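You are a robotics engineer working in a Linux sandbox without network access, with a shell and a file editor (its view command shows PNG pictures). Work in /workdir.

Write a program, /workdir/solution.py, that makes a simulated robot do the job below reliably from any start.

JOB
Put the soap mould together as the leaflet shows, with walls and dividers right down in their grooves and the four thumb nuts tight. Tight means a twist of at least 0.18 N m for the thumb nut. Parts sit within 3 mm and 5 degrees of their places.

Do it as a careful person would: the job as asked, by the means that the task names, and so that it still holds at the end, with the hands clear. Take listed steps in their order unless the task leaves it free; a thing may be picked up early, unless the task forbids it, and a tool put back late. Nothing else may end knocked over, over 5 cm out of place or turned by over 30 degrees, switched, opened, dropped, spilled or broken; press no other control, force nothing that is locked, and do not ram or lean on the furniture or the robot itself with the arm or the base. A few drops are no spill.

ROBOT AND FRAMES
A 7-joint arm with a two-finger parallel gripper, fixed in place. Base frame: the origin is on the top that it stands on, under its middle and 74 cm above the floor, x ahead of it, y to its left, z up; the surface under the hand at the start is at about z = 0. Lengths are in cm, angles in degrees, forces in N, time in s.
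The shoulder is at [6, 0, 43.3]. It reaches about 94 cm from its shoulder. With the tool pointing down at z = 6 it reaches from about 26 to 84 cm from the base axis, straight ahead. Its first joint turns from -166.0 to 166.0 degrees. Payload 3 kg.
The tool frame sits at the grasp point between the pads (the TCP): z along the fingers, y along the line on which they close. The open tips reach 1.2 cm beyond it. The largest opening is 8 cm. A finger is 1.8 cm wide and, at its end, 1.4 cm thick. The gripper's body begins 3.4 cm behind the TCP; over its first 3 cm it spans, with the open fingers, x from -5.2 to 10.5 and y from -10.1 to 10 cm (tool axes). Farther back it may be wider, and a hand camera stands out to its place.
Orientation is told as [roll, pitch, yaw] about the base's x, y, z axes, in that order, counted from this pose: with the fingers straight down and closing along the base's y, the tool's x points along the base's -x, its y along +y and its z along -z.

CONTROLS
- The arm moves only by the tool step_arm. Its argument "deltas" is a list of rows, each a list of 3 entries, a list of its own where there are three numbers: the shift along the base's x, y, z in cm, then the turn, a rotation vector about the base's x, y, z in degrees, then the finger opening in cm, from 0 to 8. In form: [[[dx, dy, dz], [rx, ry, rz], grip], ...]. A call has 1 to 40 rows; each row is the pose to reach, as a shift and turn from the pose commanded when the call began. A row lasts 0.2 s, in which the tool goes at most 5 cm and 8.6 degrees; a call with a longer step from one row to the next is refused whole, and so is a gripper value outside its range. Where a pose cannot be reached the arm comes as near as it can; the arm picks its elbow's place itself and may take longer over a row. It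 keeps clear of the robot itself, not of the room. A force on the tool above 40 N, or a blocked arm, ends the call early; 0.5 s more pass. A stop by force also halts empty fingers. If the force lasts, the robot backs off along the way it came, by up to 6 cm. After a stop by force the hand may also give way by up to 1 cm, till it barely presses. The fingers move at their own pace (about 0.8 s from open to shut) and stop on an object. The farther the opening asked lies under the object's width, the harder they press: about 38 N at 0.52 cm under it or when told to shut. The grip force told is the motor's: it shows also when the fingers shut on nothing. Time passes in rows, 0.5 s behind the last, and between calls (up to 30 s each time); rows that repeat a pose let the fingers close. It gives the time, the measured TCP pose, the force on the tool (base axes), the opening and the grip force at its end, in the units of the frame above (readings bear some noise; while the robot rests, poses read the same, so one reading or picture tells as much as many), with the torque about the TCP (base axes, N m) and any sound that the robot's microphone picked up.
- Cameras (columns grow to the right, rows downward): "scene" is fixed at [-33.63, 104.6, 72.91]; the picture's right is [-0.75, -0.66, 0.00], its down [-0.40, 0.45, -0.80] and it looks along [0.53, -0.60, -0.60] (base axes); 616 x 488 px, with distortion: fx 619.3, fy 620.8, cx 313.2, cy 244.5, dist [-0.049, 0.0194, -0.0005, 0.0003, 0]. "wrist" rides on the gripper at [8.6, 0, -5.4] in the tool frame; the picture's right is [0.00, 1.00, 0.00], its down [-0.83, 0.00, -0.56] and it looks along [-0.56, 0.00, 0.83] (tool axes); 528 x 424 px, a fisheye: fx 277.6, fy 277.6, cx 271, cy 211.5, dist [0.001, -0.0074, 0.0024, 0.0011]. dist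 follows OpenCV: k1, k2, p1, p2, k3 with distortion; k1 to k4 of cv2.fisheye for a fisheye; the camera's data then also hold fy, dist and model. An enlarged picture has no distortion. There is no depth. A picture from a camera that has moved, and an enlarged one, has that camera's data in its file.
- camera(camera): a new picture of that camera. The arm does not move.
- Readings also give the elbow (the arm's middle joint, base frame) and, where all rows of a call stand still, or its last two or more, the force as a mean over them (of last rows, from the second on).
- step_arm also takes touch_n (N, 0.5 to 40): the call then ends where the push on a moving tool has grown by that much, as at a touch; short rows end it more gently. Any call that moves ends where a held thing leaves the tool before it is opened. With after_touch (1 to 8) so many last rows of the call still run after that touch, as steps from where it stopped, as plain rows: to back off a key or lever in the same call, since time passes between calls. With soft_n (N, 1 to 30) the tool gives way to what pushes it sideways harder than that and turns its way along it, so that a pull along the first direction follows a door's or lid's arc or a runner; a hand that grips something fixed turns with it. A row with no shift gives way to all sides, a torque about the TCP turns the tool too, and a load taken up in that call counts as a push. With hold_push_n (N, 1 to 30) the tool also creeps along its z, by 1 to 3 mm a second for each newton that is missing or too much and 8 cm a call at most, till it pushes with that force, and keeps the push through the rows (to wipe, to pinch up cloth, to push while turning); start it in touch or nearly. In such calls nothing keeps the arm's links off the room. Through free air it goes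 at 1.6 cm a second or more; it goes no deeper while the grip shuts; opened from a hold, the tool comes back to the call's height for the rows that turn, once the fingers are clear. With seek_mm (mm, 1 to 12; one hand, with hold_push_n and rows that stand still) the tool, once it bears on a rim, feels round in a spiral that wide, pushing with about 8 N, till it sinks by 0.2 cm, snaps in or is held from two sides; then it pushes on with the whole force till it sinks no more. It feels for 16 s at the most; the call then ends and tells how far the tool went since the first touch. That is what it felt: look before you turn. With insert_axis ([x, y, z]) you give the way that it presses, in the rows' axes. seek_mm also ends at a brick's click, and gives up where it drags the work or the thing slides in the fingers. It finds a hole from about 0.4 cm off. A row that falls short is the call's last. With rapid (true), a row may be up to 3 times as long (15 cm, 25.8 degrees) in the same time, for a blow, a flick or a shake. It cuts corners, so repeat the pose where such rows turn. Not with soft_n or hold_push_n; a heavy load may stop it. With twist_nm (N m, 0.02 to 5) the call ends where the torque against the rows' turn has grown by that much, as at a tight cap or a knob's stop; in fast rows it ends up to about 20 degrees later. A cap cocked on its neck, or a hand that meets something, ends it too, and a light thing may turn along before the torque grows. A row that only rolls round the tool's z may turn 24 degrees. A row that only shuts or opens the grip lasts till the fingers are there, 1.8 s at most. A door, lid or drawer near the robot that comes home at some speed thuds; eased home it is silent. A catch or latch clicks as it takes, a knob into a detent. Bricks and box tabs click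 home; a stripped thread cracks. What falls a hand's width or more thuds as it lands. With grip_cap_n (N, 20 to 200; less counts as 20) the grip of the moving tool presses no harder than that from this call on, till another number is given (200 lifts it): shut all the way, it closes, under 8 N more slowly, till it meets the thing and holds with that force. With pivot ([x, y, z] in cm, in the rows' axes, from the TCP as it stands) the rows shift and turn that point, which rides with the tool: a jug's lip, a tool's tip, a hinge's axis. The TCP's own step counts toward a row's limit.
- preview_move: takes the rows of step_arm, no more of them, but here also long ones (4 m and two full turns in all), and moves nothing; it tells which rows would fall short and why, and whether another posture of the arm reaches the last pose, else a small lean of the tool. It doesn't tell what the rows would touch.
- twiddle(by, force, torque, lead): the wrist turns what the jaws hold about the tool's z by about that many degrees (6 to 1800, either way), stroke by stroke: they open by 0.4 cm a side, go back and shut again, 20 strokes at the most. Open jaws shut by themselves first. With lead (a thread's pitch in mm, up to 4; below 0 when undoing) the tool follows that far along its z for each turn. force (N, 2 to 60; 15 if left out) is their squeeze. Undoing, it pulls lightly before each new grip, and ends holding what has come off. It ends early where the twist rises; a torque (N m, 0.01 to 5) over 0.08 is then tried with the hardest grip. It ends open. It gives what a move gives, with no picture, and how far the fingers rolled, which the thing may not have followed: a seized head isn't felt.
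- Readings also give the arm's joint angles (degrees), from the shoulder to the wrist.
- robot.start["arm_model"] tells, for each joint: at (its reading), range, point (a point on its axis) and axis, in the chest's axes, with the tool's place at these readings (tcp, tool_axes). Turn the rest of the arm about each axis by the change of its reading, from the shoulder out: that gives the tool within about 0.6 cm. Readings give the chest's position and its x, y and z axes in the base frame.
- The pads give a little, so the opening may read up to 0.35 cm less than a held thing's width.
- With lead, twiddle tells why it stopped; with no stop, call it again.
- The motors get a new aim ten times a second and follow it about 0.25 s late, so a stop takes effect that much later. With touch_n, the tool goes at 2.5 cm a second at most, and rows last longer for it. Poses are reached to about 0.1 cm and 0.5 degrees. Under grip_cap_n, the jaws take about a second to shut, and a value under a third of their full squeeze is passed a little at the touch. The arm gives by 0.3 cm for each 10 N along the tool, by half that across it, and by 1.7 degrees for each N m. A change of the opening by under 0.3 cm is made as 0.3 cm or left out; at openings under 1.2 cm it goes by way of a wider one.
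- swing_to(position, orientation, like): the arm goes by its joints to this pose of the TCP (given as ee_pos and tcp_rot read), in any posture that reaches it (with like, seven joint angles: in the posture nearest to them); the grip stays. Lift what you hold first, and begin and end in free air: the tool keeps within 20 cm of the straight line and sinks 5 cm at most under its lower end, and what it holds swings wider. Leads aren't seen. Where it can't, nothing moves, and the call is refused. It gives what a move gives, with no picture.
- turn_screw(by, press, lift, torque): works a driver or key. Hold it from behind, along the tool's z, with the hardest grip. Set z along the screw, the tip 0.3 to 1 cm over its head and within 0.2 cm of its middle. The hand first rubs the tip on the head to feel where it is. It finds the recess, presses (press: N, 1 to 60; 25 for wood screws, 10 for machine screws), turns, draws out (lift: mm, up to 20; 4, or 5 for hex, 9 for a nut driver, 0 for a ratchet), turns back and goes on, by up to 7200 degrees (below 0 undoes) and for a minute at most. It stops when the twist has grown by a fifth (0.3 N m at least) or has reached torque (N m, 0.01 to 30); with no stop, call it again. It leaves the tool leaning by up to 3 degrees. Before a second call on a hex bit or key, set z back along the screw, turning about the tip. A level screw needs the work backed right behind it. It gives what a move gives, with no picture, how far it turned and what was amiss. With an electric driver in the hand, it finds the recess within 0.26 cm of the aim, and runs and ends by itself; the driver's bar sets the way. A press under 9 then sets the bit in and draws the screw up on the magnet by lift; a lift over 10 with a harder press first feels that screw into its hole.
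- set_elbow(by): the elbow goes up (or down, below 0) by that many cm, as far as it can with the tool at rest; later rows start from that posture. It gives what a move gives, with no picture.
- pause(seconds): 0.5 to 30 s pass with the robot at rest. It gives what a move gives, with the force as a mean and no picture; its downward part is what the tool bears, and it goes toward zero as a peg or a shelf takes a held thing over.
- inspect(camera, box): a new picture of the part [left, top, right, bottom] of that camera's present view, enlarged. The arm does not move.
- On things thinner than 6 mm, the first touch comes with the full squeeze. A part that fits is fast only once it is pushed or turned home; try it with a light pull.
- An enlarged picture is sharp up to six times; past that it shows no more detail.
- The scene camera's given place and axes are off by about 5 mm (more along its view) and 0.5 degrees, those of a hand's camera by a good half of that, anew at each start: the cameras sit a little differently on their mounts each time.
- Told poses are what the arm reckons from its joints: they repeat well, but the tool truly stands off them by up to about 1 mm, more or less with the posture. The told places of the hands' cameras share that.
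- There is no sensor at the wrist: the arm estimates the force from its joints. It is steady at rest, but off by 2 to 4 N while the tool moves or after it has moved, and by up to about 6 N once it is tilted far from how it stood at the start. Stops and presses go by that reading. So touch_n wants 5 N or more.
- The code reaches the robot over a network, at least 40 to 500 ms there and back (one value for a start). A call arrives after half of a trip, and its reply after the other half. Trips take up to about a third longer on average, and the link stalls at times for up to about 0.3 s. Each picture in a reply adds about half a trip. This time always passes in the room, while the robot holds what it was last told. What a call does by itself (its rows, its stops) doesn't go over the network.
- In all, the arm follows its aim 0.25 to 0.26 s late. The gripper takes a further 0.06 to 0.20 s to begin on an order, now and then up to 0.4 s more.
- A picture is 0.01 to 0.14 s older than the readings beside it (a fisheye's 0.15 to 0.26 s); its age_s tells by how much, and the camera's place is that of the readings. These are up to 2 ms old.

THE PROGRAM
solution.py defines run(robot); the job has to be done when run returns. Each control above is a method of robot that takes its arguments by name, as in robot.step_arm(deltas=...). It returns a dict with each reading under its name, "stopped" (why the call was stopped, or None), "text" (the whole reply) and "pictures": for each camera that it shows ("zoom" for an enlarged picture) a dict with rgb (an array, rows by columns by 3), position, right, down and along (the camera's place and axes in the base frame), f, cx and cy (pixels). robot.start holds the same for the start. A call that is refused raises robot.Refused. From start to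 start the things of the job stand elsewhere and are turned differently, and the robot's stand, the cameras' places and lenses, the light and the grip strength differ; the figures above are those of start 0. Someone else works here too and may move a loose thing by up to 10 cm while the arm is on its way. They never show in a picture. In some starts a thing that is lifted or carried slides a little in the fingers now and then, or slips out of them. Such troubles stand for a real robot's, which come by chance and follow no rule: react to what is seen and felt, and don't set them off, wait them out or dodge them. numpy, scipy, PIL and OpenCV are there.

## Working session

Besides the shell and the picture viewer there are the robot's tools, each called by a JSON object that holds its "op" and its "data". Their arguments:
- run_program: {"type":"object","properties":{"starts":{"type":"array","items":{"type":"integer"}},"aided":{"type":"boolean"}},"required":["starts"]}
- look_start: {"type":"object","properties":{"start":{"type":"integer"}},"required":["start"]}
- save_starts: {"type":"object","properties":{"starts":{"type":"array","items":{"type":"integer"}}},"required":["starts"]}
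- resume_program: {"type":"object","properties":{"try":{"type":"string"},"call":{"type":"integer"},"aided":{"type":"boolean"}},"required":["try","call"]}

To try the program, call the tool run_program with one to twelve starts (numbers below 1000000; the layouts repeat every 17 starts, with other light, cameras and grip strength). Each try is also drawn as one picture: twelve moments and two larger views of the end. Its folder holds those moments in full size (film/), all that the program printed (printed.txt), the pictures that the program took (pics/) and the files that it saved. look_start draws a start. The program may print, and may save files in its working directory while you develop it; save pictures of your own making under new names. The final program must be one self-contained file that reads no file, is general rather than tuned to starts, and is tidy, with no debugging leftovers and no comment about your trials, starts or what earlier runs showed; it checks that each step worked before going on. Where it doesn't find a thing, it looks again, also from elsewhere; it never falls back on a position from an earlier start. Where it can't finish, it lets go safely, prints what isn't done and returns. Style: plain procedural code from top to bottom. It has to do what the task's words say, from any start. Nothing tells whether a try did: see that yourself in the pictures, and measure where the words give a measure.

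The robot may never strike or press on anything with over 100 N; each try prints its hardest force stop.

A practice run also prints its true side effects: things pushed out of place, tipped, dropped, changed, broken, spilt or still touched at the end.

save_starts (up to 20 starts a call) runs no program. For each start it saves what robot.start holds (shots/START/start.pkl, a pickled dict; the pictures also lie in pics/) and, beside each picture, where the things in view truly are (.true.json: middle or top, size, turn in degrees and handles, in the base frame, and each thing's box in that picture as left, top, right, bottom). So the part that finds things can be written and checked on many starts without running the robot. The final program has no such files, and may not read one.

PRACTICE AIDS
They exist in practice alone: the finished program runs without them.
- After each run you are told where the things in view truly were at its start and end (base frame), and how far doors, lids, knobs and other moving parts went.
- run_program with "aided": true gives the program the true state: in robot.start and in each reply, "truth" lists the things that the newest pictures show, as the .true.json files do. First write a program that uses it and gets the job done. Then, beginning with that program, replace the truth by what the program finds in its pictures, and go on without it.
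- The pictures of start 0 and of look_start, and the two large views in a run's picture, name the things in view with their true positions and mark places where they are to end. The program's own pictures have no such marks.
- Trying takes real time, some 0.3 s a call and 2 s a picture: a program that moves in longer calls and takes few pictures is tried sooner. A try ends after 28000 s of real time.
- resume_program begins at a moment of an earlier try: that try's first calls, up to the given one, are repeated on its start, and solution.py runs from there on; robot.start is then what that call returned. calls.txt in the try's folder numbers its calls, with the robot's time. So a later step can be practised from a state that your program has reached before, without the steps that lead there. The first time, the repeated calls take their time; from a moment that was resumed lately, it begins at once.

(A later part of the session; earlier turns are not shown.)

{"op": "run_program", "data": {"starts": [119,120,121,122,123,124,125,126,127,128,129,130]}}

```text
start 119: the program ran to its end; ended at 1432 s after 503 calls; force stops 0; side effects: none; picture: runs/045_start119/film.png
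truly, at the start (base frame, cm): side wall middle [33.5, 60.0, 3.5], turned -180.0 degrees; end wall middle [34.5, 66.0, 3.5], turned -180.0 degrees; clamp bar middle [29.3, 78.0, 1.8], turned -69.0 degrees; side wall middle [33.5, 22.0, 3.5], turned 0.0 degrees; end wall middle [34.5, 16.0, 3.5], turned 0.0 degrees; clamp bar middle [39.0, -2.8, 1.4], turned 19.0 degrees; long divider middle [34.5, 71.5, 3.4], turned 0.0 degrees; short divider middle [34.5, 10.5, 3.4], turned 0.0 degrees; thumb nut middle [12.9, 56.8, 1.2], turned -50.0 degrees; thumb nut middle [9.7, 42.3, 1.2], turned -34.0 degrees; thumb nut middle [10.3, 35.1, 1.2], turned -129.0 degrees; thumb nut middle [9.7, 30.0, 1.2], turned -67.0 degrees; mould base middle [34.5, 41.0, 5.4], turned -90.0 degrees; mould work board middle [31.5, 41.0, 1.2], turned -90.0 degrees
truly, at the end (base frame, cm): side wall middle [27.7, 40.9, 5.4], turned -90.0 degrees; end wall middle [34.4, 50.5, 5.5], turned -180.0 degrees; clamp bar middle [34.4, 52.2, 8.3], turned -89.0 degrees; side wall middle [41.2, 40.9, 5.4], turned 90.0 degrees; end wall middle [34.5, 31.3, 5.4], turned 0.0 degrees; clamp bar middle [34.4, 29.8, 8.3], turned -90.0 degrees; long divider middle [34.5, 40.9, 5.4], turned 90.0 degrees; short divider middle [34.5, 40.9, 5.4], turned 0.0 degrees; thumb nut middle [41.2, 52.2, 10.1], turned 128.0 degrees; thumb nut middle [27.7, 29.8, 10.1], turned -125.0 degrees; thumb nut middle [41.3, 29.8, 10.1], turned 132.0 degrees; thumb nut middle [27.6, 52.2, 10.1], turned -141.0 degrees; mould base middle [34.4, 41.0, 5.4], turned -90.0 degrees; mould work board middle [31.5, 41.0, 1.2], turned -90.0 degrees; soap mould leaflet middle [59.2, 39.8, 13.3], turned -90.0 degrees
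The mould is put together.

start 120: the program ran to its end; ended at 1434 s after 494 calls; force stops 1, the hardest at 40 N; side effects: none; picture: runs/045_start120/film.png
truly, at the start (base frame, cm): side wall middle [33.5, 50.0, 3.5], turned -180.0 degrees; end wall middle [34.5, 56.0, 3.5], turned -180.0 degrees; clamp bar middle [37.1, 69.4, 1.8], turned 69.0 degrees; side wall middle [33.5, 12.0, 3.5], turned 0.0 degrees; end wall middle [34.5, 6.0, 3.5], turned 0.0 degrees; clamp bar middle [27.5, -8.2, 1.8], turned -46.0 degrees; long divider middle [34.5, 61.5, 3.4], turned 0.0 degrees; short divider middle [34.5, 0.5, 3.4], turned 0.0 degrees; thumb nut middle [13.7, 46.7, 1.2], turned -171.0 degrees; thumb nut middle [10.7, 33.6, 1.2], turned 2.0 degrees; thumb nut middle [14.0, 28.1, 1.2], turned -1.0 degrees; thumb nut middle [9.9, 22.3, 1.2], turned -178.0 degrees; mould work board middle [31.5, 31.0, 1.2], turned -90.0 degrees
truly, at the end (base frame, cm): side wall middle [27.7, 30.8, 5.4], turned -90.0 degrees; end wall middle [34.6, 40.4, 5.5], turned -180.0 degrees; clamp bar middle [34.6, 42.1, 8.3], turned -90.0 degrees; side wall middle [41.4, 30.9, 5.4], turned 90.0 degrees; end wall middle [34.6, 21.2, 5.4], turned 0.0 degrees; clamp bar middle [34.5, 19.7, 8.3], turned -90.0 degrees; long divider middle [34.6, 30.8, 5.4], turned 90.0 degrees; short divider middle [34.5, 30.8, 5.4], turned 0.0 degrees; thumb nut middle [27.8, 19.7, 10.1], turned -1.0 degrees; thumb nut middle [41.4, 19.7, 10.1], turned -106.0 degrees; thumb nut middle [27.8, 42.1, 10.1], turned -87.0 degrees; thumb nut middle [41.4, 42.1, 10.1], turned -105.0 degrees; mould base middle [34.6, 30.9, 5.4], turned -90.0 degrees; mould work board middle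 [31.6, 30.9, 1.2], turned -90.0 degrees; soap mould leaflet middle [58.5, 31.0, 13.3], turned -90.0 degrees
The mould is put together.

start 121: the program ran to its end; ended at 1512 s after 529 calls; force stops 0; side effects: none; picture: runs/045_start121/film.png
truly, at the start (base frame, cm): side wall middle [33.5, 60.0, 3.5], turned -180.0 degrees; end wall middle [34.5, 66.0, 3.5], turned -180.0 degrees; clamp bar middle [29.0, 76.2, 1.8], turned -95.0 degrees; side wall middle [33.5, 22.0, 3.5], turned 0.0 degrees; end wall middle [34.5, 16.0, 3.5], turned 0.0 degrees; clamp bar middle [37.7, -4.5, 0.6], turned -93.0 degrees; long divider middle [34.5, 71.5, 3.4], turned 0.0 degrees; short divider middle [34.5, 10.5, 3.4], turned 0.0 degrees; thumb nut middle [16.9, 48.4, 2.4], turned 0.0 degrees; thumb nut middle [11.6, 46.7, 1.2], turned -133.0 degrees; thumb nut middle [13.8, 39.8, 1.2], turned 68.0 degrees; thumb nut middle [11.1, 27.4, 1.2], turned 51.0 degrees; mould base middle [34.5, 41.0, 5.4], turned -90.0 degrees; mould work board middle [31.5, 41.0, 1.2], turned -90.0 degrees; soap mould leaflet middle [59.2, 44.0, 13.3], turned -89.0 degrees
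truly, at the end (base frame, cm): side wall middle [27.8, 40.9, 5.4], turned -90.0 degrees; end wall middle [34.6, 50.5, 5.5], turned -180.0 degrees; clamp bar middle [34.5, 52.2, 8.3], turned 90.0 degrees; side wall middle [41.4, 40.9, 5.4], turned 90.0 degrees; end wall middle [34.6, 31.3, 5.4], turned 0.0 degrees; clamp bar middle [34.6, 29.8, 8.3], turned -90.0 degrees; long divider middle [34.6, 40.9, 5.4], turned 90.0 degrees; short divider middle [34.6, 40.9, 5.4], turned 0.0 degrees; thumb nut middle [27.8, 52.2, 10.1], turned 151.0 degrees; thumb nut middle [41.4, 29.8, 10.1], turned -7.0 degrees; thumb nut middle [27.8, 29.8, 10.1], turned -109.0 degrees; thumb nut middle [41.4, 52.2, 10.1], turned -19.0 degrees; mould base middle [34.6, 41.0, 5.4], turned -90.0 degrees; mould work board middle [31.5, 41.0, 1.2], turned -90.0 degrees; soap mould leaflet middle [59.2, 44.0, 13.3], turned -89.0 degrees
Trying again: the clamp bar is not where it was.
The mould is put together.

start 122: the program ran to its end; ended at 1518 s after 578 calls; force stops 0; side effects: none; picture: runs/045_start122/film.png
truly, at the start (base frame, cm): side wall middle [33.5, 55.0, 3.5], turned -180.0 degrees; end wall middle [34.5, 61.0, 3.5], turned -180.0 degrees; clamp bar middle [31.7, 76.5, 1.7], turned -71.0 degrees; side wall middle [33.5, 17.0, 3.5], turned 0.0 degrees; end wall middle [34.5, 11.0, 3.5], turned 0.0 degrees; clamp bar middle [39.8, -1.4, 1.8], turned -91.0 degrees; long divider middle [34.5, 66.5, 3.4], turned 0.0 degrees; short divider middle [34.5, 5.5, 3.4], turned 0.0 degrees; thumb nut middle [19.0, 43.7, 2.4], turned -21.0 degrees; thumb nut middle [19.0, 39.5, 2.4], turned -90.0 degrees; thumb nut middle [18.1, 34.0, 2.4], turned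 160.0 degrees; thumb nut middle [11.4, 32.2, 1.2], turned -139.0 degrees
truly, at the end (base frame, cm): side wall middle [27.6, 36.1, 5.4], turned -90.0 degrees; end wall middle [34.3, 45.7, 5.4], turned -180.0 degrees; clamp bar middle [34.4, 47.2, 8.3], turned -90.0 degrees; side wall middle [41.2, 36.1, 5.4], turned 90.0 degrees; end wall middle [34.5, 26.5, 5.5], turned 0.0 degrees; clamp bar middle [34.4, 24.8, 8.3], turned -90.0 degrees; long divider middle [34.4, 36.1, 5.4], turned 90.0 degrees; short divider middle [34.4, 36.1, 5.4], turned 0.0 degrees; thumb nut middle [27.6, 24.8, 10.1], turned -175.0 degrees; thumb nut middle [27.6, 47.2, 10.1], turned -13.0 degrees; thumb nut middle [41.2, 47.2, 10.1], turned -46.0 degrees; thumb nut middle [41.2, 24.8, 10.1], turned 119.0 degrees; mould base middle [34.4, 36.0, 5.4], turned -90.0 degrees; mould work board middle [31.4, 36.0, 1.2], turned -90.0 degrees; soap mould leaflet middle [58.5, 36.0, 13.3], turned -90.0 degrees
The mould is put together.

start 123: the program ran to its end; ended at 1648 s after 558 calls; force stops 0; side effects: none; picture: runs/045_start123/film.png
truly, at the start (base frame, cm): side wall middle [33.5, 55.0, 3.5], turned -180.0 degrees; end wall middle [34.5, 61.0, 3.5], turned -180.0 degrees; clamp bar middle [32.9, 75.4, 1.8], turned -115.0 degrees; side wall middle [33.5, 17.0, 3.5], turned 0.0 degrees; end wall middle [34.5, 11.0, 3.5], turned 0.0 degrees; clamp bar middle [34.4, -5.2, 1.3], turned -90.0 degrees; long divider middle [34.5, 66.5, 3.4], turned 0.0 degrees; short divider middle [34.5, 5.5, 3.4], turned 0.0 degrees; thumb nut middle [12.7, 48.1, 1.2], turned 57.0 degrees; thumb nut middle [21.8, 42.0, 2.4], turned -63.0 degrees; thumb nut middle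 [12.0, 34.0, 1.2], turned -110.0 degrees; thumb nut middle [19.0, 25.5, 2.4], turned -90.0 degrees; mould base middle [34.5, 36.0, 5.4], turned -90.0 degrees; mould work board middle [31.5, 36.0, 1.2], turned -90.0 degrees; soap mould leaflet middle [58.7, 36.8, 13.3], turned -90.0 degrees
truly, at the end (base frame, cm): side wall middle [27.6, 35.8, 5.4], turned -90.0 degrees; end wall middle [34.4, 45.4, 5.5], turned -180.0 degrees; clamp bar middle [34.4, 47.0, 8.3], turned 90.0 degrees; side wall middle [41.3, 35.8, 5.4], turned 90.0 degrees; end wall middle [34.5, 26.1, 5.4], turned 0.0 degrees; clamp bar middle [34.4, 24.6, 8.3], turned 90.0 degrees; long divider middle [34.4, 35.7, 5.4], turned 90.0 degrees; short divider middle [34.5, 35.7, 5.4], turned 0.0 degrees; thumb nut middle [41.2, 24.7, 10.1], turned -154.0 degrees; thumb nut middle [27.6, 24.6, 10.1], turned -61.0 degrees; thumb nut middle [27.6, 47.0, 10.1], turned -123.0 degrees; thumb nut middle [41.2, 47.1, 10.1], turned -134.0 degrees; mould base middle [34.4, 35.8, 5.4], turned -90.0 degrees; mould work board middle [31.4, 35.9, 1.2], turned -90.0 degrees; soap mould leaflet middle [58.7, 36.8, 13.3], turned -90.0 degrees
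Trying again: the end wall cannot be brought to its place in this hold.
The mould is put together.

start 124: the program ran to its end; ended at 1543 s after 603 calls; force stops 0; side effects: none; picture: runs/045_start124/film.png
truly, at the start (base frame, cm): side wall middle [33.5, 60.0, 3.5], turned 180.0 degrees; end wall middle [34.5, 66.0, 3.5], turned 180.0 degrees; clamp bar middle [36.5, 77.5, 1.8], turned -90.0 degrees; side wall middle [33.5, 22.0, 3.5], turned 0.0 degrees; end wall middle [34.5, 16.0, 3.5], turned 0.0 degrees; clamp bar middle [36.2, -0.5, 1.4], turned -104.0 degrees; long divider middle [34.5, 71.5, 3.4], turned 0.0 degrees; short divider middle [34.5, 10.5, 3.4], turned 0.0 degrees; thumb nut middle [16.5, 53.6, 2.4], turned -175.0 degrees; thumb nut middle [21.6, 49.9, 2.4], turned 174.0 degrees; thumb nut middle [13.6, 33.0, 1.2], turned -152.0 degrees; thumb nut middle [11.8, 26.7, 1.2], turned -175.0 degrees; mould base middle [34.5, 41.0, 5.4], turned -90.0 degrees; mould work board middle [31.5, 41.0, 1.2], turned -90.0 degrees; soap mould leaflet middle [58.5, 41.0, 13.3], turned -90.0 degrees
truly, at the end (base frame, cm): side wall middle [27.6, 40.9, 5.4], turned -90.0 degrees; end wall middle [34.5, 50.5, 5.4], turned 180.0 degrees; clamp bar middle [34.4, 52.1, 8.3], turned -90.0 degrees; side wall middle [41.2, 40.9, 5.4], turned 90.0 degrees; end wall middle [34.4, 31.3, 5.4], turned 0.0 degrees; clamp bar middle [34.4, 29.7, 8.3], turned 90.0 degrees; long divider middle [34.4, 40.8, 5.4], turned 90.0 degrees; short divider middle [34.4, 40.9, 5.4], turned 0.0 degrees; thumb nut middle [41.2, 29.7, 10.1], turned -126.0 degrees; thumb nut middle [27.6, 29.7, 10.1], turned -166.0 degrees; thumb nut middle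 [27.7, 52.1, 10.1], turned 50.0 degrees; thumb nut middle [41.3, 52.1, 10.1], turned -41.0 degrees; mould base middle [34.5, 40.9, 5.4], turned -90.0 degrees; mould work board middle [31.5, 41.0, 1.2], turned -90.0 degrees; soap mould leaflet middle [58.5, 41.0, 13.3], turned -90.0 degrees
Trying again: the end wall has slipped out of the fingers.
Trying again: the thumb nut has slipped out of the fingers.
The mould is put together.

start 125: the program ran to its end; ended at 1532 s after 550 calls; force stops 0; side effects: none; picture: runs/045_start125/film.png
truly, at the start (base frame, cm): side wall middle [20.0, 33.5, 3.5], turned -90.0 degrees; end wall middle [14.0, 34.5, 3.5], turned -90.0 degrees; clamp bar middle [0.2, 40.2, 1.8], turned 28.0 degrees; side wall middle [58.0, 33.5, 3.5], turned 90.0 degrees; end wall middle [64.0, 34.5, 3.5], turned 90.0 degrees; clamp bar middle [82.0, 33.0, 1.5], turned -65.0 degrees; long divider middle [8.5, 34.5, 3.4], turned 90.0 degrees; short divider middle [69.5, 34.5, 3.4], turned 90.0 degrees; thumb nut middle [31.8, 10.4, 1.2], turned -114.0 degrees; thumb nut middle [34.8, 16.1, 2.4], turned -14.0 degrees; thumb nut middle [42.4, 15.2, 2.4], turned 111.0 degrees; thumb nut middle [46.9, 13.2, 1.3], turned 1.0 degrees; mould base middle [39.0, 34.5, 5.4], turned 0.0 degrees; soap mould leaflet middle [39.0, 58.5, 13.3], turned 0.0 degrees; mould work board middle [39.0, 31.5, 1.2], turned 0.0 degrees
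truly, at the end (base frame, cm): side wall middle [38.9, 27.7, 5.4], turned 0.0 degrees; end wall middle [29.2, 34.5, 5.4], turned -90.0 degrees; clamp bar middle [27.7, 34.5, 8.3], turned 0.0 degrees; side wall middle [38.9, 41.3, 5.4], turned -180.0 degrees; end wall middle [48.5, 34.5, 5.4], turned 90.0 degrees; clamp bar middle [50.0, 34.4, 8.3], turned 0.0 degrees; long divider middle [38.8, 34.5, 5.4], turned 0.0 degrees; short divider middle [38.8, 34.4, 5.4], turned 90.0 degrees; thumb nut middle [50.1, 41.3, 10.1], turned 55.0 degrees; thumb nut middle [27.7, 27.7, 10.1], turned 7.0 degrees; thumb nut middle [50.1, 27.7, 10.1], turned -87.0 degrees; thumb nut middle [27.7, 41.3, 10.1], turned 16.0 degrees; mould base middle [38.9, 34.5, 5.4], turned 0.0 degrees; mould work board middle [39.0, 31.5, 1.2], turned 0.0 degrees; soap mould leaflet middle [39.0, 58.5, 13.3], turned 0.0 degrees
The mould is put together.

start 126: the program ran to its end; ended at 1525 s after 529 calls; force stops 0; side effects: none; picture: runs/045_start126/film.png
truly, at the start (base frame, cm): side wall middle [33.5, 60.0, 3.5], turned -180.0 degrees; end wall middle [34.5, 66.0, 3.5], turned -180.0 degrees; clamp bar middle [36.5, 77.5, 1.8], turned -90.0 degrees; side wall middle [33.5, 22.0, 3.5], turned 0.0 degrees; end wall middle [34.5, 16.0, 3.5], turned 0.0 degrees; clamp bar middle [37.9, 0.1, 1.5], turned -81.0 degrees; long divider middle [34.5, 71.5, 3.4], turned 0.0 degrees; short divider middle [34.5, 10.5, 3.4], turned 0.0 degrees; thumb nut middle [17.7, 55.6, 2.4], turned -10.0 degrees; thumb nut middle [9.6, 47.8, 1.2], turned -87.0 degrees; thumb nut middle [15.5, 38.1, 2.4], turned 10.0 degrees; thumb nut middle [12.7, 30.5, 1.2], turned -77.0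 degrees
truly, at the end (base frame, cm): side wall middle [27.8, 41.0, 5.4], turned -90.0 degrees; end wall middle [34.7, 50.7, 5.5], turned -180.0 degrees; clamp bar middle [34.6, 52.3, 8.3], turned -90.0 degrees; side wall middle [41.4, 41.1, 5.4], turned 90.0 degrees; end wall middle [34.7, 31.4, 5.5], turned 0.0 degrees; clamp bar middle [34.6, 29.9, 8.3], turned -90.0 degrees; long divider middle [34.7, 41.1, 5.4], turned 90.0 degrees; short divider middle [34.6, 41.1, 5.4], turned 0.0 degrees; thumb nut middle [27.7, 29.8, 10.1], turned 71.0 degrees; thumb nut middle [27.8, 52.2, 10.1], turned -157.0 degrees; thumb nut middle [41.4, 52.2, 10.1], turned -71.0 degrees; thumb nut middle [41.3, 29.8, 10.1], turned -175.0 degrees; mould base middle [34.6, 41.0, 5.4], turned -90.0 degrees; mould work board middle [31.5, 41.0, 1.2], turned -90.0 degrees; soap mould leaflet middle [59.1, 44.3, 13.3], turned -91.0 degrees
Trying again: the side wall has slipped out of the fingers.
Trying again: the clamp bar is not where it was.
The mould is put together.

start 127: the program ran to its end; ended at 1540 s after 533 calls; force stops 0; side effects: none; picture: runs/045_start127/film.png
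truly, at the start (base frame, cm): side wall middle [33.5, 55.0, 3.5], turned -180.0 degrees; end wall middle [34.5, 61.0, 3.5], turned -180.0 degrees; clamp bar middle [39.0, 77.0, 1.7], turned -4.0 degrees; side wall middle [33.5, 17.0, 3.5], turned 0.0 degrees; end wall middle [34.5, 11.0, 3.5], turned 0.0 degrees; clamp bar middle [31.7, -9.8, 0.6], turned -111.0 degrees; long divider middle [34.5, 66.5, 3.4], turned 0.0 degrees; short divider middle [34.5, 5.5, 3.4], turned 0.0 degrees; thumb nut middle [21.7, 43.5, 2.4], turned -134.0 degrees; thumb nut middle [13.2, 37.3, 1.2], turned 27.0 degrees; thumb nut middle [9.0, 30.2, 1.2], turned 142.0 degrees; thumb nut middle [14.0, 25.6, 1.2], turned 157.0 degrees; mould work board middle [31.5, 36.0, 1.2], turned -90.0 degrees; mould base middle [34.5, 36.0, 5.4], turned -90.0 degrees
truly, at the end (base frame, cm): side wall middle [27.8, 36.0, 5.4], turned -90.0 degrees; end wall middle [34.6, 45.6, 5.5], turned 180.0 degrees; clamp bar middle [34.4, 47.3, 8.3], turned -90.0 degrees; side wall middle [41.4, 36.0, 5.4], turned 90.0 degrees; end wall middle [34.6, 26.4, 5.4], turned 0.0 degrees; clamp bar middle [34.6, 24.9, 8.3], turned 90.0 degrees; long divider middle [34.6, 36.0, 5.4], turned 90.0 degrees; short divider middle [34.5, 36.0, 5.4], turned 0.0 degrees; thumb nut middle [41.3, 47.3, 10.1], turned -116.0 degrees; thumb nut middle [27.7, 47.3, 10.1], turned -139.0 degrees; thumb nut middle [41.4, 24.9, 10.1], turned 18.0 degrees; thumb nut middle [27.8, 24.9, 10.1], turned 66.0 degrees; mould base middle [34.5, 36.1, 5.4], turned -90.0 degrees; mould work board middle [31.5, 36.0, 1.2], turned -90.0 degrees; soap mould leaflet middle [59.0, 37.4, 13.3], turned -90.0 degrees
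The mould is put together.

start 128: the program ran to its end; ended at 1403 s after 488 calls; force stops 0; side effects: none; picture: runs/045_start128/film.png
truly, at the start (base frame, cm): side wall middle [33.5, 60.0, 3.5], turned 180.0 degrees; end wall middle [34.5, 66.0, 3.5], turned 180.0 degrees; clamp bar middle [36.5, 77.5, 1.8], turned -90.0 degrees; side wall middle [33.5, 22.0, 3.5], turned 0.0 degrees; end wall middle [34.5, 16.0, 3.5], turned 0.0 degrees; clamp bar middle [36.1, -5.0, 1.3], turned -6.0 degrees; long divider middle [34.5, 71.5, 3.4], turned 0.0 degrees; short divider middle [34.5, 10.5, 3.4], turned 0.0 degrees; thumb nut middle [18.2, 46.9, 2.4], turned -20.0 degrees; thumb nut middle [13.7, 42.5, 1.2], turned 5.0 degrees; thumb nut middle [14.1, 32.6, 1.2], turned 54.0 degrees; thumb nut middle [19.0, 30.5, 2.4], turned -90.0 degrees; mould base middle [34.5, 41.0, 5.4], turned -90.0 degrees; mould work board middle [31.5, 41.0, 1.2], turned -90.0 degrees; soap mould leaflet middle [59.2, 42.9, 13.3], turned -89.0 degrees
truly, at the end (base frame, cm): side wall middle [27.8, 40.8, 5.4], turned -90.0 degrees; end wall middle [34.6, 50.4, 5.5], turned 180.0 degrees; clamp bar middle [34.5, 52.0, 8.3], turned -90.0 degrees; side wall middle [41.3, 40.8, 5.4], turned 90.0 degrees; end wall middle [34.5, 31.2, 5.4], turned 0.0 degrees; clamp bar middle [34.4, 29.7, 8.3], turned -90.0 degrees; long divider middle [34.6, 40.8, 5.4], turned 90.0 degrees; short divider middle [34.6, 40.8, 5.4], turned 0.0 degrees; thumb nut middle [27.7, 52.1, 10.1], turned 148.0 degrees; thumb nut middle [27.7, 29.7, 10.1], turned -172.0 degrees; thumb nut middle [41.3, 29.7, 10.1], turned -138.0 degrees; thumb nut middle [41.3, 52.1, 10.1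], turned 66.0 degrees; mould base middle [34.5, 40.9, 5.4], turned -90.0 degrees; mould work board middle [31.5, 40.9, 1.2], turned -90.0 degrees; soap mould leaflet middle [59.2, 42.9, 13.3], turned -89.0 degrees
The mould is put together.

start 129: the program ran to its end; ended at 1616 s after 614 calls; force stops 0; side effects: none; picture: runs/045_start129/film.png
truly, at the start (base frame, cm): side wall middle [33.5, 55.0, 3.5], turned -180.0 degrees; end wall middle [34.5, 61.0, 3.5], turned -180.0 degrees; clamp bar middle [34.0, 75.3, 1.8], turned -106.0 degrees; side wall middle [33.5, 17.0, 3.5], turned 0.0 degrees; end wall middle [34.5, 11.0, 3.5], turned 0.0 degrees; clamp bar middle [33.2, -6.5, 1.5], turned -16.0 degrees; long divider middle [34.5, 66.5, 3.4], turned 0.0 degrees; short divider middle [34.5, 5.5, 3.4], turned 0.0 degrees; thumb nut middle [11.0, 44.9, 1.2], turned 6.0 degrees; thumb nut middle [15.9, 37.1, 2.4], turned -89.0 degrees; thumb nut middle [10.6, 34.3, 1.2], turned -113.0 degrees; thumb nut middle [13.7, 28.4, 1.2], turned 89.0 degrees; soap mould leaflet middle [58.5, 36.0, 13.3], turned -90.0 degrees; mould base middle [34.5, 36.0, 5.4], turned -90.0 degrees; mould work board middle [31.5, 36.0, 1.2], turned -90.0 degrees
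truly, at the end (base frame, cm): side wall middle [27.6, 36.1, 5.4], turned -90.0 degrees; end wall middle [34.5, 45.7, 5.5], turned -180.0 degrees; clamp bar middle [34.4, 47.2, 8.3], turned 90.0 degrees; side wall middle [41.3, 36.1, 5.4], turned 90.0 degrees; end wall middle [34.5, 26.5, 5.5], turned 0.0 degrees; clamp bar middle [34.5, 24.8, 8.3], turned -90.0 degrees; long divider middle [34.4, 36.0, 5.4], turned 90.0 degrees; short divider middle [34.5, 36.1, 5.4], turned 0.0 degrees; thumb nut middle [41.3, 24.8, 10.1], turned -95.0 degrees; thumb nut middle [27.7, 24.8, 10.1], turned 33.0 degrees; thumb nut middle [27.7, 47.2, 10.1], turned 178.0 degrees; thumb nut middle [41.3, 47.2, 10.1], turned 80.0 degrees; mould base middle [34.5, 36.0, 5.4], turned -90.0 degrees; mould work board middle [31.4, 36.0, 1.2], turned -90.0 degrees; soap mould leaflet middle [58.5, 36.0, 13.3], turned -90.0 degrees
Trying again: the thumb nut has slipped out of the fingers.
The mould is put together.

start 130: the program ran to its end; ended at 1513 s after 505 calls; force stops 0; side effects: none; picture: runs/045_start130/film.png
truly, at the start (base frame, cm): side wall middle [33.5, 55.0, 3.5], turned -180.0 degrees; end wall middle [34.5, 61.0, 3.5], turned -180.0 degrees; clamp bar middle [28.0, 76.2, 1.8], turned -134.0 degrees; side wall middle [33.5, 17.0, 3.5], turned 0.0 degrees; end wall middle [34.5, 11.0, 3.5], turned 0.0 degrees; clamp bar middle [37.3, -9.3, 1.3], turned -35.0 degrees; long divider middle [34.5, 66.5, 3.4], turned 0.0 degrees; short divider middle [34.5, 5.5, 3.4], turned 0.0 degrees; thumb nut middle [16.1, 53.2, 2.4], turned 93.0 degrees; thumb nut middle [17.2, 40.1, 2.4], turned -33.0 degrees; thumb nut middle [12.1, 27.9,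 1.2], turned 139.0 degrees; thumb nut middle [19.0, 25.5, 2.4], turned -90.0 degrees; mould work board middle [31.5, 36.0, 1.2], turned -90.0 degrees; mould base middle [34.5, 36.0, 5.4], turned -90.0 degrees
truly, at the end (base frame, cm): side wall middle [27.5, 35.9, 5.4], turned -90.0 degrees; end wall middle [34.3, 45.5, 5.5], turned 180.0 degrees; clamp bar middle [34.4, 47.1, 8.3], turned 90.0 degrees; side wall middle [41.2, 35.8, 5.4], turned 90.0 degrees; end wall middle [34.3, 26.3, 5.5], turned 0.0 degrees; clamp bar middle [34.4, 24.7, 8.3], turned -90.0 degrees; long divider middle [34.3, 35.8, 5.4], turned 90.0 degrees; short divider middle [34.3, 35.8, 5.4], turned 0.0 degrees; thumb nut middle [27.6, 47.1, 10.1], turned 32.0 degrees; thumb nut middle [27.6, 24.7, 10.1], turned 101.0 degrees; thumb nut middle [41.2, 24.7, 10.1], turned 35.0 degrees; thumb nut middle [41.2, 47.1, 10.1], turned -131.0 degrees; mould base middle [34.4, 35.9, 5.4], turned -90.0 degrees; mould work board middle [31.5, 36.0, 1.2], turned -90.0 degrees; soap mould leaflet middle [59.0, 33.8, 13.3], turned -91.0 degrees
Trying again: the side wall has slipped out of the fingers.
The mould is put together.
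```

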